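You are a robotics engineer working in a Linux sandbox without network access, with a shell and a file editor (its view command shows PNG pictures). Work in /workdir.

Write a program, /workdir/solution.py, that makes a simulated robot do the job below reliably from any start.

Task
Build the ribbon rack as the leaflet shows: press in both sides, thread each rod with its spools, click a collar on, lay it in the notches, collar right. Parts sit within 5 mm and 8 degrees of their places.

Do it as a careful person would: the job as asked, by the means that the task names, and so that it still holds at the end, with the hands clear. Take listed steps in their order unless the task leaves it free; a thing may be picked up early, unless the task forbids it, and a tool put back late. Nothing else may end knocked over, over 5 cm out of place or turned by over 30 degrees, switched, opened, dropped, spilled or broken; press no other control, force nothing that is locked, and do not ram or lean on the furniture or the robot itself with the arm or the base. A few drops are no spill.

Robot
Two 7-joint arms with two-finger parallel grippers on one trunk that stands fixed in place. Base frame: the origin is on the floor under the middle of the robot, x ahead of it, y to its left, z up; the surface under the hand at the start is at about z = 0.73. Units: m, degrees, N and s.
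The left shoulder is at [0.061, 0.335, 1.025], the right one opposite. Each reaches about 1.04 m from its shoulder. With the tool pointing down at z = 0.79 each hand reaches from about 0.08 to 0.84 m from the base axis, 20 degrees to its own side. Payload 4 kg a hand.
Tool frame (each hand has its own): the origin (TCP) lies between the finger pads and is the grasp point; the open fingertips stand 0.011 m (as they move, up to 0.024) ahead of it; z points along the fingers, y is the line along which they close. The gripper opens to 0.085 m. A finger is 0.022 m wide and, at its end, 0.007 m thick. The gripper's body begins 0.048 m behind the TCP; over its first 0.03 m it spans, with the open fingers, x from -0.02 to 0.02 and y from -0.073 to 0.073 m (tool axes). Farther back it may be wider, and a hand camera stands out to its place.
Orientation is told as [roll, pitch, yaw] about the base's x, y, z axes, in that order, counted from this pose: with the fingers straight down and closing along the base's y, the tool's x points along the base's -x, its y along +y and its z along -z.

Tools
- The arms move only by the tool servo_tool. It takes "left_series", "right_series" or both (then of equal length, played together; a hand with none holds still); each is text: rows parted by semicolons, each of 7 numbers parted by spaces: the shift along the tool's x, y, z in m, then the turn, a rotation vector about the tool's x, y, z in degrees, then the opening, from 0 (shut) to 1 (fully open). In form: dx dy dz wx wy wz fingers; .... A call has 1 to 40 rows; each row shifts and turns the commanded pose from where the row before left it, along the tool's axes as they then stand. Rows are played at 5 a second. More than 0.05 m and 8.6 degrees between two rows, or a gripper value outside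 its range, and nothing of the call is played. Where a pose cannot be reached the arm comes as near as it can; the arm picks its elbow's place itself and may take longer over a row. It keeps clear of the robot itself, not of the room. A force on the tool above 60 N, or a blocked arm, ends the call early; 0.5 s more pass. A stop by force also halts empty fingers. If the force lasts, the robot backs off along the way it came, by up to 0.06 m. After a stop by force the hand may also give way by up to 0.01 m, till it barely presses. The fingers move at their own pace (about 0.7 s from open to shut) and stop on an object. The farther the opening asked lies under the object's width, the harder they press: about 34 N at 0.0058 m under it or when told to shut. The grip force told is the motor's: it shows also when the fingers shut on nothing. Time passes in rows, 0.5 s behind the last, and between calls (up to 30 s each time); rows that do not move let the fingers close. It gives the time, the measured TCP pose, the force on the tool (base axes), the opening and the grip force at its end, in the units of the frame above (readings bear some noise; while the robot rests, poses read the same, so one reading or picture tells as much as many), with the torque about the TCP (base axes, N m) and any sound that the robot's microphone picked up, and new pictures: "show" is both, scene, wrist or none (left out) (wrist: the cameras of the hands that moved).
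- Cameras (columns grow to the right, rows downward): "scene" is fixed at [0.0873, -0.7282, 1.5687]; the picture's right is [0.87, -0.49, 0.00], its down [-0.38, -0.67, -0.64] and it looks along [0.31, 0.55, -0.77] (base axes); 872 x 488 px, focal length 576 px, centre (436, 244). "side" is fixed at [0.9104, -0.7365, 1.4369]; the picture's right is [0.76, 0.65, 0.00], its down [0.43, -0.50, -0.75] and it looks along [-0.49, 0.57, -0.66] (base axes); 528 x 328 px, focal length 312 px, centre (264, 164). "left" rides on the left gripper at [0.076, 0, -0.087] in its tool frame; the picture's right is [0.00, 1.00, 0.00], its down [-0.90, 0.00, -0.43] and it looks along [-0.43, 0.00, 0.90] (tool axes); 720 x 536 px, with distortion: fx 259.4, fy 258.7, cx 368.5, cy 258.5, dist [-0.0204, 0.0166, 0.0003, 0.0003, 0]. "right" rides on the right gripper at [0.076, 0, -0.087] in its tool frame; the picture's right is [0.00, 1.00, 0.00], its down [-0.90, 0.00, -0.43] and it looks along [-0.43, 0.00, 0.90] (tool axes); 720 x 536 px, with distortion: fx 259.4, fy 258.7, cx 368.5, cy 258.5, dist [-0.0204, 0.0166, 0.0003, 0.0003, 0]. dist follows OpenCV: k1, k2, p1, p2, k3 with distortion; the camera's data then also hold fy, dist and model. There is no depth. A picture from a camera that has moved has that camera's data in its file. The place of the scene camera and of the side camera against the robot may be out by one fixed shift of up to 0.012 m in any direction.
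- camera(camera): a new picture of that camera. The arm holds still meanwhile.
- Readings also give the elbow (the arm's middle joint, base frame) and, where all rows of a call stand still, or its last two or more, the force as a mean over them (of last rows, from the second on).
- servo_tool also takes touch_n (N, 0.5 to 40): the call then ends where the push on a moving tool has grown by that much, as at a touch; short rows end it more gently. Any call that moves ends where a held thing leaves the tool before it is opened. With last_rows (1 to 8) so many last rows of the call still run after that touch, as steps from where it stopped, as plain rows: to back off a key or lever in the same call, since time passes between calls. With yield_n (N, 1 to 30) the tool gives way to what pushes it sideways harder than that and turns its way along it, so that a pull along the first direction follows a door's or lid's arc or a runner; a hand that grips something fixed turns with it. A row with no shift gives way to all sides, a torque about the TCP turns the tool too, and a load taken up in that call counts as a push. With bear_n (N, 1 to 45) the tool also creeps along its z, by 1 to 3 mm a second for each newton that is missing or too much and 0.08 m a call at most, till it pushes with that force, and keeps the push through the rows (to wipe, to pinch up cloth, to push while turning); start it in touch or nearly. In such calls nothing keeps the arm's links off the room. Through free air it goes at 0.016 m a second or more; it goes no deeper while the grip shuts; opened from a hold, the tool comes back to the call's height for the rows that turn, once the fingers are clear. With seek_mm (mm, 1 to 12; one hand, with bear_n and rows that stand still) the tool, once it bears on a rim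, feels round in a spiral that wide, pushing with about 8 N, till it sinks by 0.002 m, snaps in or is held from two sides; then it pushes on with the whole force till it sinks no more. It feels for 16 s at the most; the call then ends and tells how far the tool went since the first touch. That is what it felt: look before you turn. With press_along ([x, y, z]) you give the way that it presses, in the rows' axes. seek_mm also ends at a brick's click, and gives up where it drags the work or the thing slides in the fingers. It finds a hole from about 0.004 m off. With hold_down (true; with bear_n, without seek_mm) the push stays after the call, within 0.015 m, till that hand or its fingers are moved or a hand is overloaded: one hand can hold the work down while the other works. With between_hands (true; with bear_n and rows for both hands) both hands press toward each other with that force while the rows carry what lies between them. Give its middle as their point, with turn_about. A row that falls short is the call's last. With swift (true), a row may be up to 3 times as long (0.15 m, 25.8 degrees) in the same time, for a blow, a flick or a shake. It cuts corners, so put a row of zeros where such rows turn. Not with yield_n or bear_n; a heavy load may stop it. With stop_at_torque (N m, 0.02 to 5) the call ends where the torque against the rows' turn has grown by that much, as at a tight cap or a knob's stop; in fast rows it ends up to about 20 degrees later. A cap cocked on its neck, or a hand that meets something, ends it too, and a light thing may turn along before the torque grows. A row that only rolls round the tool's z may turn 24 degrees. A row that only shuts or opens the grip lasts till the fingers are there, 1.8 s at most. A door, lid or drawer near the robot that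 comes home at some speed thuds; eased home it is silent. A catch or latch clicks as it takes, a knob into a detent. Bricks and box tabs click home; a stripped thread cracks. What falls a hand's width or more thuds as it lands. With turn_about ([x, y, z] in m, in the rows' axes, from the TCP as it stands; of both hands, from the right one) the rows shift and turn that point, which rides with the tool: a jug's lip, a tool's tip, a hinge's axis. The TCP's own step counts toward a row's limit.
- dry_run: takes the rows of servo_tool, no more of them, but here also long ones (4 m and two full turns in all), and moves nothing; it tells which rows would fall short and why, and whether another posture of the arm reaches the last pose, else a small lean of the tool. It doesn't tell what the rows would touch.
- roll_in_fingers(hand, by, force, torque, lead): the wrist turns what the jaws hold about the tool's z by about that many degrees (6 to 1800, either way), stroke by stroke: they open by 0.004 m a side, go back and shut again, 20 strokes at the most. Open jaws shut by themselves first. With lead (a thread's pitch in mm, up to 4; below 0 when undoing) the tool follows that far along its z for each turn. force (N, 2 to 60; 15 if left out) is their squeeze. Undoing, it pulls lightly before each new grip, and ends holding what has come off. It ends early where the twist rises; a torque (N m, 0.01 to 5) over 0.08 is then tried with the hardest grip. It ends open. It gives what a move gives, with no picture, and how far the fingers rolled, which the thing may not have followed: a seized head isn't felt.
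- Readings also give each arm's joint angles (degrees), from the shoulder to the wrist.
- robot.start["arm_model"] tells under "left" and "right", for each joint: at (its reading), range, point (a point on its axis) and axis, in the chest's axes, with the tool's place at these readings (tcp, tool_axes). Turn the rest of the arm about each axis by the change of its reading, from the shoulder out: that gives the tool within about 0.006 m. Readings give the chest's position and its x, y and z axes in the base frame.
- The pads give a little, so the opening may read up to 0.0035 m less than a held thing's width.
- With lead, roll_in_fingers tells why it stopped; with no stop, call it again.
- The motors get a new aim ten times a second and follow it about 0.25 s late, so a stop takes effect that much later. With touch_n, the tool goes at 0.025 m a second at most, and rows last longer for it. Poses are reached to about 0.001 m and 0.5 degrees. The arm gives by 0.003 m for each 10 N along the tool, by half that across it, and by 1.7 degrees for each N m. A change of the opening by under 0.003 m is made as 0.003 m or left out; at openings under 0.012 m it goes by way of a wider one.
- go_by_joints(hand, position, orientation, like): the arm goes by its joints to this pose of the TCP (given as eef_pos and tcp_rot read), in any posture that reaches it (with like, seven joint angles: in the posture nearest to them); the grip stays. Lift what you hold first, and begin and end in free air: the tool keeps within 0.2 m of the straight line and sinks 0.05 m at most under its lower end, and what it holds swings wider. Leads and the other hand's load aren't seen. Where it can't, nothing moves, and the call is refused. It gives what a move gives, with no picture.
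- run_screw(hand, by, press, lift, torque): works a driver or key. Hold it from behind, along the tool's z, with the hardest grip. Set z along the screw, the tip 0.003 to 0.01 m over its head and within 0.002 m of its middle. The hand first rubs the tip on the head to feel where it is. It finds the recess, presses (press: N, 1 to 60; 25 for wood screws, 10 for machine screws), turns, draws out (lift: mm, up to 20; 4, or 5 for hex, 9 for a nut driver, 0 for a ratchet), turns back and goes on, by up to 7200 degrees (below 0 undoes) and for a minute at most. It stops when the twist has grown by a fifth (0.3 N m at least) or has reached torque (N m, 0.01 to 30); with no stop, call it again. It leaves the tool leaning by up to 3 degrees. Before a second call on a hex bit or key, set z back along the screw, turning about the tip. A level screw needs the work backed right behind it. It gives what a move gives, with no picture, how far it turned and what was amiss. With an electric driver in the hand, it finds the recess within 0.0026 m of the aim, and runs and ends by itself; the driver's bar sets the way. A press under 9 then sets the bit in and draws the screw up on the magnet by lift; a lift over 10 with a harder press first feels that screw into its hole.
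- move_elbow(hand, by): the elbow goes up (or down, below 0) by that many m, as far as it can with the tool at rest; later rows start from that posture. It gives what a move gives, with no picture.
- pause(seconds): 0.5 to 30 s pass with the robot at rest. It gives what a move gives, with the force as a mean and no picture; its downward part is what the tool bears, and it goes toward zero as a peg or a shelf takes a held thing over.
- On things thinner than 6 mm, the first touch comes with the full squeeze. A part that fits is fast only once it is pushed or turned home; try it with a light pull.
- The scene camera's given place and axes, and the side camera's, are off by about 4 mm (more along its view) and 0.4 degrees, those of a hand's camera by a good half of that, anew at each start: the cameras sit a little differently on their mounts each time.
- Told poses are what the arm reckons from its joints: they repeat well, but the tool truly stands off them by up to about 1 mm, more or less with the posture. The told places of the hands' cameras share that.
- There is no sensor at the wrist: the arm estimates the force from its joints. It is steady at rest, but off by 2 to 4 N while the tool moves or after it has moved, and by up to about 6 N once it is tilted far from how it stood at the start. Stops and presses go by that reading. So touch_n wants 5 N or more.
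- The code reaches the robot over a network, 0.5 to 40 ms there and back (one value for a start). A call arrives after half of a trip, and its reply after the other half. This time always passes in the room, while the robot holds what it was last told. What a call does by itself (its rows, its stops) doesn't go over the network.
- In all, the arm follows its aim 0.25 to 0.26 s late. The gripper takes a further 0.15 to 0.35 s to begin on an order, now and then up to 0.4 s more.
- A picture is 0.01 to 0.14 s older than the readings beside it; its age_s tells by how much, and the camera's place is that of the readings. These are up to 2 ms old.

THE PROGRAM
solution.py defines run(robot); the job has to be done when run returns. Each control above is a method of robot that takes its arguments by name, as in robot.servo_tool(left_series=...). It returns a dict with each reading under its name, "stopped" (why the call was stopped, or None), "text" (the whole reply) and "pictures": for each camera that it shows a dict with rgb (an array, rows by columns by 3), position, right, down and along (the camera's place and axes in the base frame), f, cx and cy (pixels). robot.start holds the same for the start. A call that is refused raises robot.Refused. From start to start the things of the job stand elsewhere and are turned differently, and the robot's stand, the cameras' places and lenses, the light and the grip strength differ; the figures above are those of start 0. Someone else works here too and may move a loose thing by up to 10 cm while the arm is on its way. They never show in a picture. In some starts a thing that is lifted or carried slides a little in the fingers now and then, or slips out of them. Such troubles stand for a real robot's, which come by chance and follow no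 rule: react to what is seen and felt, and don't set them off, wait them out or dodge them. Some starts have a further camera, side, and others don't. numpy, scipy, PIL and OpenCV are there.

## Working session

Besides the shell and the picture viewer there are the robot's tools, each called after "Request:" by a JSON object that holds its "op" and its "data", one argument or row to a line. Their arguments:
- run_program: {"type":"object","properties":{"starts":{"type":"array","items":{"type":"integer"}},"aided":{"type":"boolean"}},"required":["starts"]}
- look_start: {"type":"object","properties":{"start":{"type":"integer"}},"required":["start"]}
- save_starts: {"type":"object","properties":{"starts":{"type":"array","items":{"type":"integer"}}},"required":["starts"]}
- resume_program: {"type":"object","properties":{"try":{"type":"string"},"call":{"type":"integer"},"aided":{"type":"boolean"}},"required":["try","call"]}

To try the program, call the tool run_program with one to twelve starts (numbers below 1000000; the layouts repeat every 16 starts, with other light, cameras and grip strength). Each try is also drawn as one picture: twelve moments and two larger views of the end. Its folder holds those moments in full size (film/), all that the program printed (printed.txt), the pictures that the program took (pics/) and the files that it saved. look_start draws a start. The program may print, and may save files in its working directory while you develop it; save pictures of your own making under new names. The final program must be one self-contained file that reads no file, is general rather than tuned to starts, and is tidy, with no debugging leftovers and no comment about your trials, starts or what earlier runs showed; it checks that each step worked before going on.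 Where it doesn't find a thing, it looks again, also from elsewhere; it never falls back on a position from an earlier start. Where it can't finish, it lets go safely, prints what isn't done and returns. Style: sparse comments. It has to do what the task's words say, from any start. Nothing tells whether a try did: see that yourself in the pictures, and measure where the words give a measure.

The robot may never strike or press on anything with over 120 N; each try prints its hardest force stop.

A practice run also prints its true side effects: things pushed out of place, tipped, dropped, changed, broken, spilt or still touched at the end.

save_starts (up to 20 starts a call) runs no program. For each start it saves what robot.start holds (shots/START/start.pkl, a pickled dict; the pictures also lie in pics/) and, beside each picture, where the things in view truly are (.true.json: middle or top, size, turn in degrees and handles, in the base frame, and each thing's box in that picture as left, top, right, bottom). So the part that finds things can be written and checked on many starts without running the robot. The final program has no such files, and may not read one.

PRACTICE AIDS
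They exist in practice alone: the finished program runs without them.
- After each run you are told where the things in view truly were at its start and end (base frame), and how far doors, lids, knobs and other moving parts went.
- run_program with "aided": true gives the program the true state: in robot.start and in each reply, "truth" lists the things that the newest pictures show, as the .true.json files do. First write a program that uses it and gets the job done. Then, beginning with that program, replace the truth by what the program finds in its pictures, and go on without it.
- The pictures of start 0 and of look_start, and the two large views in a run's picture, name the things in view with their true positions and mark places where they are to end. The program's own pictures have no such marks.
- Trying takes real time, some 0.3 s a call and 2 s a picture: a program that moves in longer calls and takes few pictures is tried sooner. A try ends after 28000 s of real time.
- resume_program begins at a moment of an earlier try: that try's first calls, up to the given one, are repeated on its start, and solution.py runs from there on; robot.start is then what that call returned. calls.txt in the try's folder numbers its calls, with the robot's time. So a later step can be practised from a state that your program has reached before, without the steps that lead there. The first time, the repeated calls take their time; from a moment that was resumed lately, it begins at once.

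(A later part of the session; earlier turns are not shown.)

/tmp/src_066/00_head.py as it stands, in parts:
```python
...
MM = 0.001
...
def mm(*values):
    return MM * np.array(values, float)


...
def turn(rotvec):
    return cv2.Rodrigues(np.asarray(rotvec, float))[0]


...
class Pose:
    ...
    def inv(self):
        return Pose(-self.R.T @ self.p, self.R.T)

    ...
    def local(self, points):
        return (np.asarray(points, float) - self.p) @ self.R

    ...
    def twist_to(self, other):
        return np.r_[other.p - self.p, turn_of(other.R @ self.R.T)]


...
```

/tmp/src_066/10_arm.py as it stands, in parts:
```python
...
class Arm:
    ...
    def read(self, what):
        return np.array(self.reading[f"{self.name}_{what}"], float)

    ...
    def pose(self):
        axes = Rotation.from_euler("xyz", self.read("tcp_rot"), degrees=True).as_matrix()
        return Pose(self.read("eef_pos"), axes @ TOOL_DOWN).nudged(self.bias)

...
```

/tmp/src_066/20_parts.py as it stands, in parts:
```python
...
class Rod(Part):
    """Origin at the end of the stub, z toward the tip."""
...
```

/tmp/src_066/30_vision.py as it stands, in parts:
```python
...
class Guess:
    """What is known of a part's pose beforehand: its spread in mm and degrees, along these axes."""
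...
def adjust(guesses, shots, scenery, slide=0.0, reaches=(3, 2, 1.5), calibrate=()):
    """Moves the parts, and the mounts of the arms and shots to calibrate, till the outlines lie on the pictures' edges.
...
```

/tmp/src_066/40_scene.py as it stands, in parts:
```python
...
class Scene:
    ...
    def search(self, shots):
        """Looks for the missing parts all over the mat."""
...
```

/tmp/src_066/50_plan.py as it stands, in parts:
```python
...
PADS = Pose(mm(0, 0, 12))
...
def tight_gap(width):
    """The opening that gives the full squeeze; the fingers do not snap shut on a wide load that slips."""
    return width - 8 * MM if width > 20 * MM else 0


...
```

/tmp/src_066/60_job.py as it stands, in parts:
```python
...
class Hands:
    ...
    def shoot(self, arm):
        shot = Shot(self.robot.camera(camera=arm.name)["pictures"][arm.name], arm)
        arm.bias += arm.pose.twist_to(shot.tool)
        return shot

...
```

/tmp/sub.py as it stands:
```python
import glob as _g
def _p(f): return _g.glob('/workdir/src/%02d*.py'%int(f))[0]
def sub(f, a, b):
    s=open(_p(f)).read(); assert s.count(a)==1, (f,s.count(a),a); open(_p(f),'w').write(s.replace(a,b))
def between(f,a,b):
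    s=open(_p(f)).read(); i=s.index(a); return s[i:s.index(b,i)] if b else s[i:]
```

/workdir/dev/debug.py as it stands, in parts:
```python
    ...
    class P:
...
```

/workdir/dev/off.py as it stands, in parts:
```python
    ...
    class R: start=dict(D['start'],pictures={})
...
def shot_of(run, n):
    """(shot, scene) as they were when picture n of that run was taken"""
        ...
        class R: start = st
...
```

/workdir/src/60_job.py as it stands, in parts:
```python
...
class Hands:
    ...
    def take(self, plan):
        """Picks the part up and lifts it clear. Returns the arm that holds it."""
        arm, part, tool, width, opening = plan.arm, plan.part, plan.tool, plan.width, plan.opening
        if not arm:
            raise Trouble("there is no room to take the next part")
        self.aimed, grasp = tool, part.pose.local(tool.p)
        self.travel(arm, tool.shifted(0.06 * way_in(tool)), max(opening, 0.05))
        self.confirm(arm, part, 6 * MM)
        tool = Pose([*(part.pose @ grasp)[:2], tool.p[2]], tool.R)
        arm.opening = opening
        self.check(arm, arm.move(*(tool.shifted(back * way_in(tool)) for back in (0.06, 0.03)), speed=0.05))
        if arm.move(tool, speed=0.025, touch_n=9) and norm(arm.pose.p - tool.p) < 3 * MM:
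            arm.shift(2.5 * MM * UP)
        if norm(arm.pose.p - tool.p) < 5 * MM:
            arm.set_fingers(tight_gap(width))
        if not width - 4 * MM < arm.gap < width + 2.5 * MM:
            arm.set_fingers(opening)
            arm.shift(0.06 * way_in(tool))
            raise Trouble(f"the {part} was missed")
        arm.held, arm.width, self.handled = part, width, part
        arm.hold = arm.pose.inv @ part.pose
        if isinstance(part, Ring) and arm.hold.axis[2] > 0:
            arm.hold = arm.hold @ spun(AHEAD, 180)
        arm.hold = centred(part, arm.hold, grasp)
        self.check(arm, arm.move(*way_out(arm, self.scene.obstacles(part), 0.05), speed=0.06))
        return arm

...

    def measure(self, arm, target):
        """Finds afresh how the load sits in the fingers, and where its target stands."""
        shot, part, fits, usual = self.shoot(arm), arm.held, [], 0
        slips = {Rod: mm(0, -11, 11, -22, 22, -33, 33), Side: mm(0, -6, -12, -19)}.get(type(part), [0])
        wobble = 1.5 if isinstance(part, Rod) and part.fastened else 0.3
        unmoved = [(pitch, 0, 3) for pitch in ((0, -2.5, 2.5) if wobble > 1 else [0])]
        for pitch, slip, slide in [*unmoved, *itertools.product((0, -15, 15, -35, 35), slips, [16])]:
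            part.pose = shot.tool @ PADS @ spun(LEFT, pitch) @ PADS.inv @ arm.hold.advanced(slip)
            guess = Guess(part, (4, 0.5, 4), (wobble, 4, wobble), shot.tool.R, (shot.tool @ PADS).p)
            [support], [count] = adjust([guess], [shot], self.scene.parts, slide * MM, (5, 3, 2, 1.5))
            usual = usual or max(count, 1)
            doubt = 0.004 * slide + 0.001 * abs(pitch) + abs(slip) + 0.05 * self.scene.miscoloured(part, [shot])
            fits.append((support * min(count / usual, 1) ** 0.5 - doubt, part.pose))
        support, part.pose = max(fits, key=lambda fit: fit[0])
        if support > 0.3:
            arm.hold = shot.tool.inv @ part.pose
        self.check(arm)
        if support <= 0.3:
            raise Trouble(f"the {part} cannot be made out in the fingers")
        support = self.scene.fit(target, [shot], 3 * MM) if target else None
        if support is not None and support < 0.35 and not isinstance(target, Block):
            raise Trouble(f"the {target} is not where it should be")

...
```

```bash
cd /workdir; for r in 065_start165 065_start167 065_start174 066_start168 066_start169 066_start170 066_start171 066_start172 066_start176 066_start177 066_start190; do echo == $r; grep -n -A16 ' LAY rod' runs/$r/log.txt | grep -i -E 'LAY|measure|hold|take' | cut -c1-200; done | head -220
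```

```text
== 065_start165
175: 449.9 LAY rod
176- 449.9   TAKE rod [-105.7  134.8   74.1] 2.56 right az173 tilt59 cam-0.9 in part [-13.8   1.4  40. ] open 66
181- 477.5   measure az269 tilt29 cam+0.5 hold [ 1.1  0.3 -1.5] [-0.1  1.5  0.1] gap 49.6 supports 19/164 23/204 29/163 17/115 17/211 18/113 72/169
189- 488.8   TAKE blue spool [-105.8  270.5   10.2] 0.26 right az289 tilt38 cam+0.6 in part [ 1.5 -4.  12.5] open 66
263: 657.7 LAY rod
264- 657.7   TAKE rod [ -4.8 135.1  74.7] 3.76 left az72 tilt59 cam+0.9 in part [ 3.2  9.9 38. ] open 66
269- 683.8   measure az217 tilt54 cam-0.3 hold [3.5 1.5 4.7] [0.2 1.7 0.3] gap 49.6 supports 24/83 29/83 25/115 40/53 17/76 56/24 64/45
272- 688.1   measure az222 tilt50 cam-0.4 hold [-0.5 -0.  -0. ] [ 0.2 -0.6  0.3] gap 49.6 supports 16/79 18/53 12/134 30/31 14/111 0/0 75/48
416:1117.0 LAY rod
417-1117.0   TAKE rod [ 94.9 135.1  75.9] 3.94 left az90 tilt59 cam+0.9 in part [-0.  13.9 40. ] open 66
422-1148.7   measure az221 tilt49 cam-0.4 hold [2.7 1.5 2.8] [0.  0.6 0.1] gap 49.6 supports 18/77 20/53 20/76 18/36 18/109 18/16 73/79
== 065_start167
168: 401.4 LAY rod
169- 401.4   TAKE rod [-105.9  136.5   74.9] 2.75 left az222 tilt88 cam-1.0 in part [ -8.9  -8.  108.4] open 66
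174- 426.4   measure az265 tilt1 cam+0.0 hold [0.7 0.6 0.8] [ 0.  -2.7 -0.1] gap 49.7 supports 20/219 15/230 23/177 19/241 13/165 22/237 82/186
177- 430.4   measure az262 tilt4 cam+0.1 hold [-0.  0.  0.] [ 0.  -0.  -0.1] gap 49.7 supports 19/217 19/243 13/193 18/245 21/149 21/249 81/177
276: 652.6 LAY rod
277- 652.6   TAKE rod [ -6.5 135.9  75.3] 3.31 left az65 tilt59 cam-0.9 in part [ 5.6 12.7 40. ] open 66
282- 686.6   measure az212 tilt69 cam+0.2 hold [ 1.1 -0.1 -2.3] [ 0.  -0.1 -0. ] gap 49.7 supports 24/166 23/198 25/174 19/138 20/234 22/134 69/160
290- 698.2   TAKE red spool [ -23.2 -238.1   11. ] 0.19 left az100 tilt38 cam+0.6 in part [-0.6  3.6 11.7] open 66
383: 928.1 LAY rod
384- 928.1   TAKE rod [ 93.9 135.3  76.2] 3.16 left az90 tilt60 cam-0.9 in part [-0.  13.9 40. ] open 66
389- 960.9   measure az215 tilt59 cam+0.3 hold [ 0.7  0.4 -1.5] [ 0.   0.9 -0.1] gap 49.9 supports 21/190 28/201 31/184 30/148 16/247 25/138 78/152
== 065_start174
189: 440.9 LAY rod
190- 440.9   TAKE rod [-105.6  136.2   73.6] 2.63 right az174 tilt60 cam-0.9 in part [-10.3   1.1  38. ] open 66
195- 468.2   measure az270 tilt29 cam+0.5 hold [ 1.2 -0.3 -1.4] [ 0.   2.1 -0.1] gap 49.6 supports 24/151 25/166 27/154 20/108 16/216 20/112 81/161
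203- 479.6   TAKE blue spool [ 106.7 -242.8    9.8] 0.38 right az239 tilt30 cam+0.5 in part [-1.7 -3.  13.1] open 66
277: 654.6 LAY rod
278- 654.6   TAKE rod [ -4.9 133.9  75.4] 4.93 left az59 tilt69 cam+0.9 in part [  7.5  13.  113.5] open 66
283- 676.8   measure az222 tilt30 cam-0.3 hold [-0.9  0.2  0.8] [-0.4  2.2 -0.8] gap 50.0 supports 23/75 26/66 30/78 34/68 18/73 34/74 75/205
286- 680.6   measure az225 tilt32 cam-0.4 hold [ 0.7 -0.1 -0.5] [-0.1  1.6 -0.3] gap 50.0 supports 30/74 24/83 32/77 36/72 20/72 36/75 75/204
370: 883.8 LAY rod
371- 883.8   TAKE rod [ 94.3 136.6  76.2] 5.66 left az65 tilt69 cam+0.9 in part [  6.1  13.7 113.5] open 66
376- 913.5   measure az221 tilt30 cam-0.3 hold [-2.5 -0.2  2.6] [-0.2  2.4 -0.5] gap 50.0 supports 28/75 27/70 31/78 34/69 23/83 37/74 80/202
379- 917.5   measure az233 tilt28 cam-0.4 hold [-0.1 -0.   0.3] [-0.1 -0.  -0.2] gap 50.0 supports 28/74 27/77 26/73 36/75 26/74 24/78 77/191
== 066_start168
183: 439.0 LAY rod
184- 439.0   TAKE rod [-106.4  136.    75.8] 2.83 left az203 tilt88 cam-1.0 in part [-11.   -4.9 108.4] open 66
189- 465.1   measure az194 tilt6 cam+0.0 hold [0.9 0.5 1. ] [ 0.  -2.9 -0.5] gap 49.7 supports 19/229 18/237 19/205 12/248 12/162 19/244 83/190
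192- 469.2   measure az219 tilt7 cam+0.1 hold [ 0.  0. -0.] [-0. -0. -0.] gap 49.7 supports 19/231 17/248 19/211 24/251 19/150 22/252 84/180
280: 656.1 LAY rod
281- 656.1   TAKE rod [ -4.5 135.4  76.7] 3.37 left az102 tilt59 cam-0.9 in part [-2.9 13.6 40. ] open 66
286- 694.5   measure az213 tilt69 cam+0.2 hold [ 1.8 -0.  -3.1] [-0.4  1.1  0.7] gap 49.9 supports 25/188 19/196 29/191 23/123 23/226 17/123 81/168
294- 706.2   TAKE red spool [158.2 356.8  10.4] 0.48 left az260 tilt37 cam+0.6 in part [-0.6 -3.6 11.7] open 66
372: 897.1 LAY rod
373- 897.1   TAKE rod [ 93.9 135.5  76.8] 3.27 left az90 tilt59 cam-0.9 in part [ 0.  13.9 40. ] open 66
378- 934.1   measure az216 tilt59 cam+0.3 hold [ 0.6 -0.1 -0.1] [-0.8  2.   1.5] gap 49.9 supports 24/190 28/211 27/187 24/137 22/241 27/150 81/149
381- 938.3   measure az214 tilt57 cam+0.3 hold [-0.1 -0.   0.1] [-0.1  0.1  0.2] gap 49.9 supports 22/203 27/212 29/175 26/136 16/245 25/154 84/156
== 066_start169
192: 469.0 LAY rod
193- 469.0   TAKE rod [-105.9  137.1   77. ] 2.83 right az198 tilt59 cam-0.9 in part [-13.2  -4.3  40. ] open 66
198- 498.5   measure az269 tilt29 cam+0.5 hold [ 0.9  0.1 -2. ] [ 0.2  2.2 -0.5] gap 49.6 supports 23/176 28/181 21/167 19/103 15/228 13/130 72/172
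206- 509.8   TAKE blue spool [-135.7  279.5   10.8] 0.51 right az270 tilt30 cam+0.5 in part [-0.  -3.  12.2] open 66
286: 688.9 LAY rod
287- 688.9   TAKE rod [ -6.3 137.8  77.8] 3.36 left az126 tilt60 cam-0.9 in part [-8.1 11.2 40. ] open 66
292- 725.5   measure az212 tilt69 cam+0.2 hold [ 1.5  0.5 -2.2] [-0.2  0.2 -0.1] gap 49.6 supports 22/209 27/208 16/226 23/151 17/254 19/161 67/155
300- 737.5   TAKE red spool [  -8.4 -264.9   11.7] 0.46 left az179 tilt38 cam+0.6 in part [-3.1  0.  10.9] open 66
383: 930.4 LAY rod
384- 930.4   TAKE rod [ 93.7 136.8  78.8] 3.26 left az89 tilt60 cam-0.9 in part [-0.  13.9 40. ] open 66
389- 966.1   measure az215 tilt59 cam+0.3 hold [ 0.6 -0.2 -0.8] [-0.7  1.8  1.4] gap 49.6 supports 23/210 25/220 16/234 20/165 21/247 22/168 72/153
== 066_start170
165: 401.8 LAY rod
166- 401.8   TAKE rod [-104.8  135.9   76.7] 2.57 right az173 tilt60 cam-0.9 in part [-10.3   1.1  38. ] open 66
171- 428.9   measure az269 tilt30 cam+0.5 hold [ 0.2 -0.2 -0.4] [-0.1  2.7  0.2] gap 49.6 supports 27/171 27/194 24/171 24/116 17/231 19/135 87/165
179- 440.1   TAKE blue spool [-93.7 259.5  10.7] 0.41 right az319 tilt29 cam+0.5 in part [ 2.3 -1.9 12.2] open 66
252: 607.3 LAY rod
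253- 607.3   TAKE rod [ -5.9 135.7  76.8] 3.86 right az167 tilt59 cam-0.9 in part [-13.6   2.9  40. ] open 66
258- 644.7   measure az220 tilt50 cam+0.4 hold [ 1.3 -0.3 -2.2] [-0.9  1.   1.8] gap 50.0 supports 22/201 29/215 21/200 24/145 17/239 21/150 79/178
266- 656.4   TAKE red spool [ -33.7 -235.3   10.6] 0.54 right az80 tilt38 cam+0.6 in part [ 0.6  3.6 11.7] open 66
358: 901.0 LAY rod
359- 901.0   TAKE rod [ 94.4 135.1  77.3] 4.47 left az89 tilt87 cam-1.0 in part [  0.   12.  108.4] open 66
364- 939.7   measure az182 tilt42 cam+0.0 hold [ 0.8 -0.1  1.5] [ 0.1 -2.  -1.5] gap 49.6 supports 18/215 19/235 17/175 28/237 20/142 24/238 72/167
== 066_start171
157: 363.7 LAY rod
158- 363.7   TAKE rod [-105.6  134.2   76.4] 2.54 right az179 tilt60 cam-0.9 in part [-10.4   0.   38. ] open 66
163- 390.4   measure az267 tilt30 cam+0.5 hold [ 0.8  0.1 -0.5] [ 0.   3.1 -0.1] gap 49.6 supports 27/197 24/200 29/180 22/130 17/235 18/128 77/170
166- 394.4   measure az269 tilt27 cam+0.5 hold [ 0.1 -0.1 -0.1] [-0.1  0.3  0.2] gap 49.6 supports 19/195 26/215 28/186 25/117 19/245 24/135 86/138
266: 646.0 LAY rod
267- 646.0   TAKE rod [ -5.4 134.6  76. ] 3.62 left az95 tilt59 cam-0.9 in part [-1.4 13.8 40. ] open 66
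272- 683.6   measure az212 tilt69 cam+0.2 hold [ 1.7 -0.4 -2.4] [-0.6  2.   1.5] gap 49.6 supports 20/205 21/215 19/213 20/129 18/245 20/173 77/158
275- 687.9   measure az210 tilt68 cam+0.2 hold [-0.3  0.   0. ] [-0.  -0.6 -0. ] gap 49.6 supports 22/193 18/227 19/196 16/128 17/250 18/176 81/129
362: 877.6 LAY rod
363- 877.6   TAKE rod [ 94.  134.4  77.2] 3.78 left az83 tilt59 cam-0.9 in part [ 1.4 13.8 40. ] open 66
368- 915.6   measure az215 tilt59 cam+0.3 hold [ 0.7 -0.3 -1.1] [-0.2  1.3  0.8] gap 49.6 supports 27/212 26/221 27/219 21/120 17/243 28/172 76/152
== 066_start172
180: 406.2 LAY rod
181- 406.2   TAKE rod [-105.1  135.5   76.6] 2.55 right az174 tilt60 cam-0.9 in part [-10.3   1.1  38. ] open 66
186- 432.5   measure az269 tilt30 cam+0.5 hold [ 1.4 -0.1 -0.9] [ 0.2  2.1 -0.3] gap 50.0 supports 22/178 28/178 24/175 18/117 18/221 18/111 77/159
194- 443.6   TAKE blue spool [  84.2 -249.5   10.5] 0.21 right az140 tilt38 cam+0.6 in part [-2.8  2.4 11.7] open 66
287: 662.9 LAY rod
288- 662.9   TAKE rod [ -6.6 134.2  76.7] 3.75 right az161 tilt60 cam-0.9 in part [-13.2   4.3  40. ] open 66
293- 702.6   measure az220 tilt49 cam+0.4 hold [ 0.1  0.1 -0.9] [-0.2 -0.5  0.3] gap 49.6 supports 24/199 27/208 24/193 22/114 15/236 25/119 79/166
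301- 714.2   TAKE red spool [ -53.8 -255.4   10.6] 0.31 right az90 tilt38 cam+0.6 in part [-0.   3.7 11.7] open 66
376: 887.2 LAY rod
377- 887.2   TAKE rod [ 94.5 137.6  76.4] 3.91 left az89 tilt79 cam+1.0 in part [  0.   11.8 110.1] open 66
382- 918.2   measure az193 tilt48 cam-0.1 hold [-1.9 -0.2  1.7] [-0.3  1.8 -1.8] gap 49.6 supports 29/88 34/82 46/143 25/86 23/90 25/87 75/184
385- 922.4   measure az197 tilt43 cam-0.2 hold [-0.3  0.   0.3] [-0.  -0.1 -0. ] gap 49.6 supports 30/87 28/89 41/116 30/79 27/88 29/83 75/182
== 066_start176
177: 443.3 LAY rod
178- 443.3   TAKE rod [-104.5  135.5   76.3] 2.55 right az174 tilt59 cam-0.9 in part [-10.3   1.1  38. ] open 66
183- 470.0   measure az270 tilt29 cam+0.5 hold [ 0.6  0.  -0.9] [ 0.2  2.8 -0.3] gap 49.5 supports 25/189 25/202 18/178 25/115 23/230 17/132 74/166
186- 473.6   measure az270 tilt27 cam+0.5 hold [-0.   0.  -0.1] [-0.  -0.1  0. ] gap 49.5 supports 23/176 26/207 24/187 18/135 19/237 17/132 80/139
271: 661.2 LAY rod
272- 661.2   TAKE rod [ -7.4 136.2  75.4] 3.95 left az83 tilt60 cam-0.9 in part [ 1.4 13.8 40. ] open 66
277- 697.7   measure az213 tilt64 cam+0.3 hold [ 0.2  0.4 -2.6] [ 0.1 -4.7 -0.5] gap 49.5 supports 26/194 24/218 24/202 20/148 19/263 23/158 69/168
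278- 697.7 TROUBLE lay there is no way to put the rod in its place
279: 697.7 LAY rod
280- 697.7 TROUBLE lay there is no way to put the rod in its place
284- 713.1   measure az77 tilt55 cam-0.8 hold [ 3.1  0.1 -2.1] [ 0.3  0.9 -0.5] gap 49.5 supports 23/172 23/124 24/202 24/132 22/243 26/133 60/44
317: 801.2 LAY rod
318- 801.2   TAKE rod [ -7.  135.4  75.4] 3.88 right az165 tilt60 cam-0.9 in part [-13.2   4.3  40. ] open 66
323- 844.0   measure az220 tilt50 cam+0.4 hold [ 0.6 -0.1  0. ] [-0.5  2.9  1.1] gap 49.5 supports 20/203 26/215 20/191 23/146 17/246 24/145 73/171
326- 848.8   measure az221 tilt43 cam+0.4 hold [ 0.6 -0.2 -1.1] [-0.1 -1.   0.5] gap 49.5 supports 22/209 29/218 20/203 25/125 21/236 24/149 74/159
410:1034.1 LAY rod
411-1034.1   TAKE rod [ 95.1 136.1  75.4] 4.72 left az96 tilt87 cam-1.0 in part [ -1.7  15.9 108.6] open 66
416-1074.0   measure az183 tilt42 cam+0.0 hold [ 0.6 -0.3  0.4] [ 0.3 -1.8 -2.2] gap 49.5 supports 25/221 29/237 17/187 26/251 18/152 30/241 68/184
419-1091.3   measure az192 tilt18 cam+0.1 hold [-0.   0.3  0.1] [-0.3 -0.8  1.2] gap 49.5 supports 16/225 29/239 23/187 29/240 22/156 31/247 79/185
== 066_start177
158: 394.1 LAY rod
159- 394.1   TAKE rod [-105.1  136.    75. ] 2.65 right az191 tilt60 cam-0.9 in part [-10.2  -2.2  38. ] open 66
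164- 420.4   measure az269 tilt29 cam+0.5 hold [ 0.6 -0.1 -0.3] [ 0.   3.  -0.1] gap 49.5 supports 23/165 27/175 24/164 21/107 16/219 18/126 86/168
167- 424.2   measure az269 tilt26 cam+0.5 hold [0.1 0.  0.1] [-0.   0.3  0. ] gap 49.5 supports 25/181 24/204 20/168 18/118 17/233 21/129 83/140
248: 610.7 LAY rod
249- 610.7   TAKE rod [ -5.8 137.1  74.9] 3.55 left az90 tilt60 cam-0.9 in part [ 0.  13.9 40. ] open 66
254- 641.8   measure az217 tilt54 cam+0.3 hold [ 0.9  0.5 -3.7] [-0.2 -3.6 -0.2] gap 50.2 supports 25/212 28/219 24/199 21/147 17/246 26/126 76/176
257- 646.6   measure az219 tilt60 cam+0.3 hold [ 0.3  0.1 -0.4] [-0.  -0.1  0. ] gap 50.2 supports 27/188 24/116 26/188 21/140 18/222 25/138 84/142
372: 940.3 LAY rod
373- 940.3   TAKE rod [ 94.6 136.3  75.9] 3.89 left az102 tilt88 cam-1.0 in part [ -2.5  11.7 108.4] open 66
376- 957.5   take failed: ['[ 96.7 137.1 153.4] F[ 0.6 -2.7 14.6] g14.5', '[ 96.2 136.6 153.5] F[ 1.3 -1.2  4.8] g14.5', '[ 96.3 136.3 153.7] F[ 1.4 -0.8  3.4] g14.5', '[ 95.5 135.9 190.9] F[-0.4 -1.1
377- 957.5 TROUBLE lay the rod is not where it should be
389:1008.8 LAY rod
390-1008.8   TAKE rod [ 94.5 136.2  75.7] 3.91 left az97 tilt60 cam-0.9 in part [-1.4 13.8 40. ] open 66
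395-1050.5   measure az220 tilt49 cam+0.4 hold [ 0.7 -0.1 -0.5] [-0.6  2.1  1.2] gap 50.2 supports 24/199 29/212 25/195 29/122 21/245 25/124 77/169
== 066_start190
162: 417.0 LAY rod
163- 417.0   TAKE rod [-106.4  135.7   75.3] 2.60 right az173 tilt60 cam-0.9 in part [-10.3   1.1  38. ] open 66
168- 444.0   measure az269 tilt29 cam+0.5 hold [ 0.4 -0.1 -0.3] [ 0.2  2.6 -0.5] gap 49.6 supports 27/188 27/217 25/186 22/128 19/239 20/151 81/145
176- 455.4   TAKE blue spool [ 107.2 -243.2   10.4] 0.37 right az240 tilt30 cam+0.5 in part [-1.8 -3.  13.1] open 66
250: 634.8 LAY rod
251- 634.8   TAKE rod [ -5.9 134.6  76.2] 5.05 left az89 tilt87 cam-1.0 in part [ -0.   12.  108.4] open 66
256- 670.5   measure az183 tilt41 cam+0.0 hold [ 0.5 -0.2  0.4] [ 0.1 -1.9 -1.3] gap 49.6 supports 21/212 24/242 17/178 22/235 16/144 28/239 70/124
264- 682.4   TAKE red spool [  -9.9 -250.3   10.4] 0.69 left az90 tilt38 cam+0.6 in part [-0.   3.7 11.7] open 66
339: 881.7 LAY rod
340- 881.7   TAKE rod [ 93.6 137.1  76.9] 5.35 right az155 tilt87 cam-1.0 in part [-14.6   6.5 108.6] open 66
345- 907.3   measure az184 tilt24 cam+0.0 hold [ 0.6 -0.3  0.6] [ 0.3 -1.9 -1.4] gap 50.0 supports 20/214 29/236 19/175 27/243 20/142 30/250 77/178
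```

```bash
cd /workdir; cat src/10_arm.py | sed -n 1,60p; sed -n '/^class Rod/,/^class Side/p' src/20_parts.py; sed -n '/^class Pose/,/^HERE/p' src/00_head.py
```

```text
# ---------------------------------------------------------------- one arm

def turns(angles):
    """Turns about z, y and z in a row, for an array of such triples."""
    return Rotation.from_euler("ZYZ", angles, degrees=True).as_matrix()


def resample(path, step, degrees):
    """Poses along the path, at most so far apart, easing in and out."""
    twists = [a.twist_to(b) for a, b in zip(path, path[1:])]
    ends = np.cumsum([0] + [max(norm(t[:3]) / step, np.degrees(norm(t[3:])) / degrees, 1e-6) for t in twists])
    pace = np.ones(int(np.ceil(ends[-1] + 0.99)) if ends[-1] > 0.5 else 1)
    pace[[0, -1]] = 0.5
    poses = []
    for s in np.cumsum(pace) / pace.sum() * ends[-1]:
        i = min(np.searchsorted(ends, s) - 1, len(twists) - 1)
        poses.append(path[i].nudged(twists[i] * (s - ends[i]) / (ends[i + 1] - ends[i])))
    return poses


def camera_pose(picture):
    axes = np.transpose([picture[key] for key in ("right", "down", "along")])
    return Pose(picture["position"], Rotation.from_matrix(axes).as_matrix())


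class Arm:
    MOUNT_SPREAD = 3, 0.5

    def __init__(self, robot, name):
        self.robot, self.name, self.reading = robot, name, robot.start
        self.opening = min(self.gap, FULL_GAP)
        self.bias = np.zeros(6)
        self.lens = Pose(CAMERA_ON_TOOL, self.pose.R.T @ camera_pose(robot.start["pictures"][name]).R)
        self.mount = HERE
        self.held = self.hold = self.width = None
        self.heard, self.shunned = "", []
        model = robot.start["arm_model"][name]
        chest = Pose(robot.start["chest position"], np.transpose(robot.start["chest axes"]))
        points, axes = chest @ model["point"], np.array(model["axis"]) @ chest.R.T
        self.shoulder = points[1]
        links = np.diff([points[1], points[3], points[5], chest @ model["tcp"]], axis=0)
        self.lengths = norm(links)
        self.signs = np.sign([axes[0] @ UP, 1, 1, 1, axes[4] @ links[1], 1, axes[6] @ links[2]])

    def read(self, what):
        return np.array(self.reading[f"{self.name}_{what}"], float)

    @property
    def pose(self):
        axes = Rotation.from_euler("xyz", self.read("tcp_rot"), degrees=True).as_matrix()
        return Pose(self.read("eef_pos"), axes @ TOOL_DOWN).nudged(self.bias)

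    @property
    def gap(self):
        return float(self.read("finger_gap"))

    @property
    def force(self):
class Rod(Part):
    """Origin at the end of the stub, z toward the tip."""
    LENGTH, FLANGE = 145, 26
    CENTRE = mm(0, 0, LENGTH / 2)
    SECTIONS = [(4.5, 0, 18), (17, 18, FLANGE), (5.5, FLANGE, 115), (4.5, 115, 141), (2.5, 141, LENGTH)]

    def __init__(self, pose=None):
        super().__init__(pose)
        self.row, self.rings, self.fastened = None, [], False

    @property
    def sure(self):
        return 0.42 if self.rings else 0.52

    @classmethod
    def radius_at(cls, height):
        return next(radius for radius, _, high in cls.SECTIONS if height < high + 2)

    def level(self, index):
        """Where along the rod the ring with this index begins."""
        return self.FLANGE + sum(ring.HEIGHT for ring in self.rings[:index])

    def ring_pose(self, index, ring):
        return self.pose @ Pose(mm(0, 0, self.level(index) + ring.HEIGHT / 2))

    @property
    def rests(self):
        if self.fastened:
            return [(Pose(mm(-self.LENGTH / 2, 0, Spool.RADIUS), about(LEFT, 90)), range(0, 360, 6))]
        return [(Pose(mm(-self.LENGTH / 2, 0, 19), about(LEFT, 95.8)), range(0, 360, 30))]

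    @property
    def sections(self):
        return self.SECTIONS + [(ring.RADIUS, self.level(i), self.level(i + 1)) for i, ring in enumerate(self.rings)]

    @property
    def shape(self):
        return [drum(*section) for section in self.sections]

    @property
    def probes(self):
        """With x toward the eye: the spools' colours, or wood with none beside it."""
        if self.rings:
            return [(about(UP, around) @ vec(ring.RADIUS, 0, self.level(i) + along), ring.colour, 1)
                    for i, ring in enumerate(self.rings[:4]) for around in (-42, 0, 42) for along in (5, 17)]
        marks = [(0, z, 1) for z in range(3, 145, 10)] + [(-13, 22, 1.5), (13, 22, 1.5), (0, 152, -2), (0, -7, -0.5)]
        marks += [(y, z, -0.8) for z in range(50, 145, 22) for y in (-9, 9)]
        return [((0, y, z), "wood", weight) for y, z, weight in marks]

    @property
    def tip(self):
        return self.pose @ mm(0, 0, self.LENGTH)

    def edges(self, eye):
        rims = [hoop(radius, z) for radius, low, high in self.sections if radius > 6 for z in (low, high)]
        ends = [end_arc(eye, 3.9, 0, -1), end_arc(eye, 2.5, self.LENGTH, 1)]
        if angle(eye - mm(0, 0, self.LENGTH), UP) > 116:
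            ends.append(end_arc(eye, 4.5, 141, 1))
        return rims + ends + sum((flanks(eye, *section) for section in self.sections if section[0] > 3), [])

    def own_outline(self, eye):
        """Between a spool's rims it is the ribbon that bounds it."""
        points, tangents = super().own_outline(eye)
        points[(tangents[:, 2] > 0.9) & (norm(points[:, :2]) > Spool.RIBBON * MM), :2] *= Spool.RIBBON / Spool.RADIUS
        return points, tangents


class Pads(Part):
    """The edges of the fully open finger pads, in the tool frame."""
    marks = [line(mm(*a) * [1, side, 1], mm(*b) * [1, side, 1], 1.5 * MM) for side in (-1, 1) for a, b in (
        ((-10.5, 42.6, -25), (-10.5, 42.6, 5)), ((-6, 42.6, 10.2), (7, 42.6, 10.2)),
        ((11.5, 43.7, -26), (11.5, 43.7, 4)), ((11.5, 49.3, -26), (11.5, 49.3, 5)),
        ((11.5, 44, -27.6), (11.5, 49, -27.6)), ((11.5, 42.5, 7.1), (11.5, 48, 7.1)))]
class Pose:
    def __init__(self, p, R=None):
        self.p = np.array(p, float)
        self.R = np.eye(3) if R is None else np.array(R, float)

    def __matmul__(self, other):
        if isinstance(other, Pose):
            return Pose(self.p + self.R @ other.p, self.R @ other.R)
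        return np.asarray(other, float) @ self.R.T + self.p

    @property
    def inv(self):
        return Pose(-self.R.T @ self.p, self.R.T)

    @property
    def axis(self):
        return self.R[:, 2]

    def local(self, points):
        return (np.asarray(points, float) - self.p) @ self.R

    def shifted(self, by):
        return Pose(self.p + by, self.R)

    def advanced(self, by):
        return self.shifted(by * self.axis)

    def nudged(self, twist):
        return Pose(self.p + twist[:3], turn(twist[3:]) @ self.R)

    def twist_to(self, other):
        return np.r_[other.p - self.p, turn_of(other.R @ self.R.T)]


HERE = Pose(np.zeros(3))
```

```bash
cd /workdir; cat > /tmp/sag.py <<'EOF'
exec(open('/workdir/dev/off.py').read())
import re
from multiprocessing import Pool
cases=[]
for run in sorted(glob.glob('/workdir/runs/06[56]_start*')):
    run=run.split('/')[-1]
    L=open('/workdir/runs/%s/log.txt'%run).read().splitlines()
    for i,l in enumerate(L):
        if ' LAY rod' in l and 'TAKE' in L[i+1]:
            for j in range(i+1,i+9):
                if 'TROUBLE' in L[j]: break
                if 'measure' in L[j]:
                    cases.append((run,[int(re.search(r'shot (\d+) ',m).group(1)) for m in L[i:j] if 'shot ' in m][-1])); break
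def one(c):
    run,n=c
    s,W=shot_of(run,n); arm=s.arm; part=arm.held
    lever=arm.hold@part.CENTRE-PADS.p
    droop=np.cross(lever,-s.tool.R[2])*1.0
    hold=PADS@Pose(np.zeros(3),turn(droop))@PADS.inv@arm.hold
    out=[]
    for h,sp,slide in ((hold,1.5,3),(hold,4,3),(hold,4,16),(arm.hold,4,3)):
        part.pose=s.tool@h
        [support],[count]=adjust([Guess(part,(4,.5,4),(1.5,sp,1.5),s.tool.R,(s.tool@PADS).p)],[s],W.parts,slide*MM,(5,3,2,1.5))
        d=np.degrees(arm.hold.twist_to(s.tool.inv@part.pose)[3:])
        out.append('%.2f/%3d %5.1f %5.1f'%(support,count,d[1],d[2]))
    return '%s:%-3d h%3.0f droop %5.1f %5.1f | '%(run,n,arm.hold.local(PADS.p)[2]*1e3,*np.degrees(droop[1:]))+' | '.join(out)
with Pool(4) as P:
    for l in P.imap(one,cases): print(l,flush=True)
EOF
python3 /tmp/sag.py
```

```text
065_start165:48  h 32 droop   2.3   0.0 | 0.60/137   2.1  -0.3 | 0.61/136   2.0  -0.3 | 0.57/141   1.8  -0.2 | 0.61/137   1.9  -0.3
065_start165:67  h 31 droop  -1.6   1.5 | 0.60/237  -0.7   1.6 | 0.61/238  -0.7   1.6 | 0.59/237  -0.6   1.6 | 0.33/231   0.5  -0.1
065_start165:115 h 34 droop  -1.6   1.3 | 0.70/240  -1.6   1.4 | 0.71/240  -1.6   1.4 | 0.72/240  -1.5   1.5 | 0.40/238   0.7   0.1
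065_start167:39  h108 droop  -2.0  -0.0 | 0.75/249  -2.8  -0.1 | 0.75/250  -2.8  -0.1 | 0.75/249  -2.8  -0.1 | 0.75/250  -2.8  -0.1
065_start167:67  h 33 droop   0.9   1.9 | 0.57/140   1.4   1.8 | 0.59/141   1.6   1.9 | 0.59/141   1.6   1.9 | 0.53/141   1.4   1.6
065_start167:94  h 34 droop   1.3   1.6 | 0.57/145   1.8   1.7 | 0.57/145   1.9   1.7 | 0.57/145   1.9   1.7 | 0.57/144   1.7   1.6
065_start174:40  h 30 droop   2.4   0.0 | 0.60/137   2.4  -0.1 | 0.60/137   2.4  -0.1 | 0.60/137   2.4  -0.2 | 0.60/137   2.3  -0.1
065_start174:58  h110 droop   2.0  -0.8 | 0.69/242   2.5  -1.2 | 0.68/242   2.5  -1.2 | 0.68/242   2.5  -1.2 | 0.68/242   2.5  -1.2
065_start174:77  h110 droop   1.9  -0.8 | 0.68/241   2.6  -0.7 | 0.69/241   2.6  -0.7 | 0.69/241   2.5  -0.7 | 0.56/232  -0.5  -0.6
066_start168:48  h107 droop  -2.0  -0.2 | 0.73/251  -2.9  -0.5 | 0.73/251  -2.9  -0.5 | 0.73/251  -2.9  -0.5 | 0.73/251  -2.9  -0.5
066_start168:67  h 35 droop   0.9   1.8 | 0.57/146   1.1   0.9 | 0.57/146   1.2   0.9 | 0.57/146   1.2   0.9 | 0.56/144   1.0   0.6
066_start168:86  h 35 droop   1.3   1.6 | 0.67/147   1.6   1.6 | 0.68/147   1.6   1.6 | 0.68/147   1.6   1.6 | 0.64/130  -0.1   1.0
066_start169:49  h 34 droop   2.2   0.0 | 0.63/139   2.6  -0.6 | 0.63/137   2.2  -0.5 | 0.63/137   2.2  -0.5 | 0.60/138   0.9  -0.2
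066_start169:68  h 33 droop   0.9   1.9 | 0.56/145   1.2   1.7 | 0.56/145   1.3   1.7 | 0.56/145   1.3   1.7 | 0.54/149   0.3   1.0
066_start169:87  h 35 droop   1.3   1.6 | 0.54/154   1.9   1.5 | 0.55/154   2.0   1.5 | 0.55/154   2.0   1.5 | 0.56/151   1.8   1.4
066_start170:39  h 32 droop   2.3   0.0 | 0.60/142   2.7   0.2 | 0.60/142   2.7   0.2 | 0.60/142   2.7   0.2 | 0.60/142   2.7   0.2
066_start170:57  h 34 droop   1.6   1.4 | 0.60/142   1.1   1.8 | 0.61/142   1.1   1.8 | 0.61/142   1.1   1.8 | 0.60/143   0.8   1.6
066_start170:84  h110 droop  -1.6  -1.4 | 0.75/249  -2.0  -1.5 | 0.75/249  -2.0  -1.5 | 0.75/249  -2.0  -1.5 | 0.52/244  -0.5  -1.2
066_start171:36  h 32 droop   2.3   0.0 | 0.61/136   3.0  -0.1 | 0.62/136   3.0  -0.1 | 0.62/136   3.0  -0.1 | 0.60/136   3.0  -0.1
066_start171:64  h 35 droop   0.9   1.8 | 0.63/152   2.1   1.7 | 0.63/152   2.4   1.6 | 0.63/152   2.4   1.6 | 0.62/152   2.2   1.4
066_start171:84  h 35 droop   1.3   1.6 | 0.62/153   2.0   1.4 | 0.61/152   2.0   1.3 | 0.61/152   2.0   1.3 | 0.60/151   1.3   0.8
066_start172:39  h 34 droop   2.2   0.0 | 0.70/144   2.1  -0.3 | 0.70/144   2.1  -0.3 | 0.70/144   2.1  -0.3 | 0.69/136   1.9  -0.3
066_start172:66  h 36 droop   1.6   1.3 | 0.71/131   0.7   0.6 | 0.69/131   0.3   0.5 | 0.70/131   0.3   0.5 | 0.71/133  -0.5   0.3
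066_start172:84  h108 droop   1.4  -1.5 | 0.69/179   1.7  -2.0 | 0.68/179   1.8  -1.9 | 0.68/179   1.8  -1.9 | 0.60/179   1.7  -1.7
066_start176:47  h 34 droop   2.2  -0.0 | 0.57/144   2.8  -0.3 | 0.59/144   2.9  -0.3 | 0.59/144   2.8  -0.3 | 0.58/144   2.8  -0.3
066_start176:66  h 34 droop   1.1   1.7 | 0.52/147   1.9   1.1 | 0.52/147   2.0   1.1 | 0.52/147   2.0   1.1 | 0.57/142  -0.7  -0.4
066_start176:78  h 34 droop   1.6   1.4 | 0.57/149   2.7   1.2 | 0.57/149   2.8   1.2 | 0.57/149   2.8   1.2 | 0.57/149   2.8   1.1
066_start176:97  h108 droop  -1.5  -1.4 | 0.73/251  -1.8  -2.2 | 0.73/251  -1.8  -2.2 | 0.73/251  -1.8  -2.2 | 0.73/251  -1.8  -2.2
066_start177:38  h 33 droop   2.3   0.0 | 0.66/140   3.0  -0.1 | 0.64/140   3.1  -0.1 | 0.64/140   3.1  -0.1 | 0.64/140   3.0  -0.1
066_start177:57  h 35 droop   1.4   1.5 | 0.60/151   2.7   1.8 | 0.52/155   4.0   0.8 | 0.52/155   4.0   0.8 | 0.63/149   2.7   1.7
066_start177:94  h 35 droop   1.6   1.3 | 0.65/150   2.2   1.3 | 0.64/150   2.2   1.3 | 0.64/150   2.2   1.3 | 0.64/150   2.2   1.2
066_start190:38  h 32 droop   2.3  -0.0 | 0.57/148   3.3  -0.5 | 0.56/148   3.5  -0.4 | 0.56/148   3.5  -0.4 | 0.57/147   2.7  -0.5
066_start190:56  h109 droop  -1.5  -1.4 | 0.72/249  -1.9  -1.3 | 0.73/249  -1.9  -1.3 | 0.73/249  -1.9  -1.3 | 0.73/249  -1.9  -1.3
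066_start190:74  h110 droop  -2.0  -0.9 | 0.71/250  -1.9  -1.4 | 0.71/250  -1.9  -1.4 | 0.71/250  -1.9  -1.4 | 0.70/250  -1.9  -1.4
```

```bash
cd /workdir; python3 - <<'EOF'
exec(open('/tmp/sub.py').read())
sub(60,'''    def measure(self, arm, target):
        """Finds afresh how the load sits in the fingers, and where its target stands."""
        shot, part, fits, usual = self.shoot(arm), arm.held, [], 0
        slips = {Rod: mm(0, -11, 11, -22, 22, -33, 33), Side: mm(0, -6, -12, -19)}.get(type(part), [0])
        wobble = 1.5 if isinstance(part, Rod) and part.fastened else 0.3
        unmoved = [(pitch, 0, 3) for pitch in ((0, -2.5, 2.5) if wobble > 1 else [0])]
        for pitch, slip, slide in [*unmoved, *itertools.product((0, -15, 15, -35, 35), slips, [16])]:
''','''    def allow_for_droop(self, arm):
        """A loaded rod has play in the spool that is held, so that its free end sinks."""
        droop = 1.15 * np.cross(arm.pose.R[2], arm.hold @ Rod.CENTRE - PADS.p)
        arm.hold, arm.droop = Pose(PADS.p, turn(droop - arm.droop)) @ PADS.inv @ arm.hold, droop

    def measure(self, arm, target):
        """Finds afresh how the load sits in the fingers, and where its target stands."""
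        shot, part, fits, usual, wobble = self.shoot(arm), arm.held, [], 0, 0.3
        slips = {Rod: mm(0, -11, 11, -22, 22, -33, 33), Side: mm(0, -6, -12, -19)}.get(type(part), [0])
        if isinstance(part, Rod) and part.fastened:
            self.allow_for_droop(arm)
            wobble = 1.5
        for pitch, slip, slide in [(0, 0, 3), *itertools.product((0, -15, 15, -35, 35), slips, [16])]:
''')
sub(60,'''            guess = Guess(part, (4, 0.5, 4), (wobble, 4, wobble), shot.tool.R, (shot.tool @ PADS).p)
''','''            spin = wobble, wobble if wobble > 1 and slide < 16 else 4, wobble
            guess = Guess(part, (4, 0.5, 4), spin, shot.tool.R, (shot.tool @ PADS).p)
''')
sub(60,"arm.held, arm.width, self.handled = part, width, part\n","arm.held, arm.width, arm.droop, self.handled = part, width, 0, part\n")
sub(10,"self.held = self.hold = self.width = None","self.held = self.hold = self.width = self.droop = None")
EOF
grep -n "arm.width\b.*=\|a.width" dev/*.py | head; cat dev/resume.py | head -40; cat mk.sh
```

```text
dev/endure161.py:4:    arm.held, arm.width, arm.opening = Rod(), 0.05, 0.042
dev/off.py:43:    W, a.held, a.hold, a.mount, a.width = _rebuild(pickle.loads(s['state']), {})
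dev/probe134.py:5:    arm.held, arm.width, arm.opening = rod, 0.05, 0
dev/resume.py:30:            if held: a.held, a.hold, a.width, a.opening = held, hold, width, tight_gap(width)
"""usage: resume.py RUN N  -> builds solution.py that goes on from picture N of that run"""
import sys, pickle, base64, subprocess, os
run, n = sys.argv[1], int(sys.argv[2]); d = '/workdir/runs/' + run
shots = [pickle.load(open(d + '/s%03d.pkl' % i, 'rb')) for i in range(n + 1)]
last = {s['hand']: s['state'] for s in shots}
st = pickle.load(open(d + '/start.pkl', 'rb'))
blob = base64.b64encode(pickle.dumps((last, shots[-1]['hand'], st))).decode()
cams = [l for l in open(d + '/calls.txt') if 'camera' in l]
open('/workdir/dev/_res.py', 'w').write('''
import base64
def _rebuild(x, memo):
    if isinstance(x, list): return [_rebuild(v, memo) for v in x]
    if isinstance(x, dict) and "__class__" in x:
        if id(x) not in memo:
            memo[id(x)] = o = object.__new__(globals()[x["__class__"]])
            o.__dict__.update({k: _rebuild(v, memo) for k, v in x.items() if k != "__class__"})
        return memo[id(x)]
    if isinstance(x, dict): return {k: _rebuild(v, memo) for k, v in x.items()}
    return x
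_init0 = Builder.__init__
def _init(self, robot):
    last, hand, st = pickle.loads(base64.b64decode("%s"))
    now = robot.start; robot.start = st; _init0(self, robot); robot.start = now
    r = robot.pause(seconds=0.5)
    for h, a in self.arms.items():
        W, held, hold, a.mount, width = _rebuild(pickle.loads(last[h]), {}); a.reading = r; a.opening = min(a.gap, FULL_GAP)
        if h == hand:
            self.scene, self.active = W, a
            if not hasattr(W, 'rails'): W.rails = [Rails(W.kit @ Pose(mm(3.75, y, 9))) for y in (-125, -175)]
            if held: a.held, a.hold, a.width, a.opening = held, hold, width, tight_gap(width)
Builder.__init__ = _init
''' % blob)
subprocess.run(['/workdir/mk.sh', 'dev/_res.py'] + sys.argv[3:]); print('call', cams[n - len(shots) + (len(shots))].split()[0])
#!/bin/sh
cd /workdir; if [ "$1" = final ]; then cat src/*.py > solution.py; else cat src/*.py dev/debug.py $@ > solution.py; fi; python3 -m py_compile solution.py && wc -l solution.py
```

```bash
cd /workdir; python3 - <<'EOF'
exec(open('/tmp/sub.py').read())
sub(60,'''        shot, part, fits, usual, wobble = self.shoot(arm), arm.held, [], 0, 0.3
''','''        shot, part, fits, usual = self.shoot(arm), arm.held, [], 0
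''')
sub(60,'''        if isinstance(part, Rod) and part.fastened:
            self.allow_for_droop(arm)
            wobble = 1.5
''','''        loaded = isinstance(part, Rod) and part.fastened
        if loaded:
            self.allow_for_droop(arm)
''')
sub(60,'''            spin = wobble, wobble if wobble > 1 and slide < 16 else 4, wobble
''','''            spin = (1.5, 4 if slide > 3 else 1.5, 1.5) if loaded else (0.3, 4, 0.3)
''')
s=open('/workdir/dev/resume.py').read().replace("if held: a.held, a.hold, a.width, a.opening = held, hold, width, tight_gap(width)","if held: a.held, a.hold, a.width, a.opening, a.droop = held, hold, width, tight_gap(width), 0")
open('/workdir/dev/resume.py','w').write(s)
s=open('/tmp/sag.py').read()
i=s.index('def one'); j=s.index('with Pool')
s=s[:i]+'''def one(c):
    run,n=c
    s,W=shot_of(run,n); arm=s.arm; h0=arm.hold; arm.droop=0
    H=object.__new__(Hands); H.scene=W; H.shoot=lambda a:s
    H.measure(arm,None)
    d=h0.twist_to(arm.hold); c=h0.local(PADS.p)
    return '%s:%-3d h%3.0f droop %s -> %s %s'%(run,n,c[2]*1e3,np.degrees(arm.droop).round(1),np.degrees(d[3:]).round(1),((arm.hold@c-PADS.p)*1e3).round(1))
'''+s[j:]
open('/tmp/sag2.py','w').write(s)
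EOF
python3 /tmp/sag2.py
```

```text
065_start165:48  h 32 droop [-0.   2.6  0. ] -> [-0.1  2.2 -0.3] [ 0.9  0.4 -1.2]
065_start165:67  h 31 droop [ 1.  -1.8  1.7] -> [ 1.2 -2.   1.7] [ 0.9  0.3 -0.1]
065_start165:115 h 34 droop [ 0.7 -1.9  1.5] -> [ 0.5 -1.6  1.5] [1.6 0.1 0.2]
065_start167:39  h108 droop [ 0.  -2.3 -0. ] -> [ 0.  -2.8 -0.1] [0.7 0.6 0.7]
065_start167:67  h 33 droop [-1.   1.   2.2] -> [-0.5  1.4  1.8] [ 1.7 -0.4 -3.2]
065_start167:94  h 34 droop [-0.9  1.5  1.9] -> [-0.8  1.8  1.7] [ 0.3 -0.  -0.6]
065_start174:40  h 30 droop [-0.   2.8  0. ] -> [ 0.1  2.5 -0.1] [ 0.9 -0.3 -1. ]
065_start174:58  h110 droop [-0.4  2.3 -0.9] -> [-0.6  2.4 -1.2] [-0.8  0.1  0.7]
065_start174:77  h110 droop [-0.4  2.2 -0.9] -> [-0.2  2.6 -0.7] [-2.3 -0.3  2.1]
066_start168:48  h107 droop [ 0.  -2.3 -0.3] -> [ 0.  -2.9 -0.5] [0.9 0.5 1.1]
066_start168:67  h 35 droop [-0.9  1.   2.1] -> [-0.3  1.1  0.9] [ 1.8  0.  -3.2]
066_start168:86  h 35 droop [-0.8  1.5  1.8] -> [-0.6  1.6  1.6] [ 0.8 -0.  -0.5]
066_start169:49  h 34 droop [-0.   2.6  0. ] -> [ 0.2  2.6 -0.6] [ 0.9  0.1 -1.8]
066_start169:68  h 33 droop [-1.   1.1  2.1] -> [-0.6  1.3  1.7] [ 1.2 -0.2 -1.6]
066_start169:87  h 35 droop [-0.9  1.5  1.8] -> [-0.6  1.8  1.6] [ 0.5 -0.2 -0.8]
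066_start170:39  h 32 droop [-0.   2.7  0. ] -> [-0.1  2.7  0.2] [ 0.2 -0.2 -0.3]
066_start170:57  h 34 droop [-0.7  1.9  1.6] -> [-0.7  1.2  1.9] [ 1.3 -0.2 -2.1]
066_start170:84  h110 droop [ 0.1 -1.8 -1.7] -> [ 0.1 -2.  -1.5] [ 0.8 -0.1  1.5]
066_start171:36  h 32 droop [-0.   2.7  0. ] -> [ 0.   3.  -0.1] [ 0.8  0.1 -0.5]
066_start171:64  h 35 droop [-0.9  1.   2.1] -> [-0.5  2.1  1.7] [ 1.6 -0.3 -2.3]
066_start171:84  h 35 droop [-0.9  1.5  1.8] -> [-0.6  2.1  1.4] [ 0.5 -0.1 -0.7]
066_start172:39  h 34 droop [-0.   2.5  0. ] -> [ 0.2  2.1 -0.3] [ 1.4 -0.1 -0.8]
066_start172:66  h 36 droop [-0.7  1.8  1.5] -> [-0.3  0.9  0.6] [ 0.5  0.2 -0.7]
066_start172:84  h108 droop [-0.3  1.6 -1.7] -> [-0.4  1.7 -2. ] [-1.9 -0.2  1.7]
066_start176:47  h 34 droop [ 0.   2.6 -0. ] -> [ 0.2  2.8 -0.3] [ 0.6 -0.  -0.9]
066_start176:66  h 34 droop [-0.9  1.3  2. ] -> [-0.4  1.9  1.1] [ 1.  -0.1 -0.6]
066_start176:78  h 34 droop [-0.7  1.9  1.6] -> [-0.5  2.6  1.3] [ 0.8 -0.1 -0.2]
066_start176:97  h108 droop [ 0.2 -1.8 -1.6] -> [ 0.4 -1.8 -2.2] [ 0.6 -0.3  0.4]
066_start177:38  h 33 droop [-0.   2.6  0. ] -> [ 0.   3.1 -0.1] [ 0.7 -0.1 -0.4]
066_start177:57  h 35 droop [-0.8  1.7  1.7] -> [-0.8  2.7  1.8] [ 1.3 -0.4 -1.6]
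066_start177:94  h 35 droop [-0.7  1.8  1.5] -> [-0.5  2.2  1.3] [ 0.7 -0.1 -0.5]
066_start190:38  h 32 droop [ 0.   2.7 -0. ] -> [ 0.3  2.7 -0.5] [ 0.4 -0.1 -0.2]
066_start190:56  h109 droop [ 0.1 -1.8 -1.6] -> [ 0.  -1.9 -1.3] [ 0.5 -0.2  0.4]
066_start190:74  h110 droop [ 0.2 -2.3 -1. ] -> [ 0.4 -1.9 -1.4] [ 0.6 -0.3  0.6]
```

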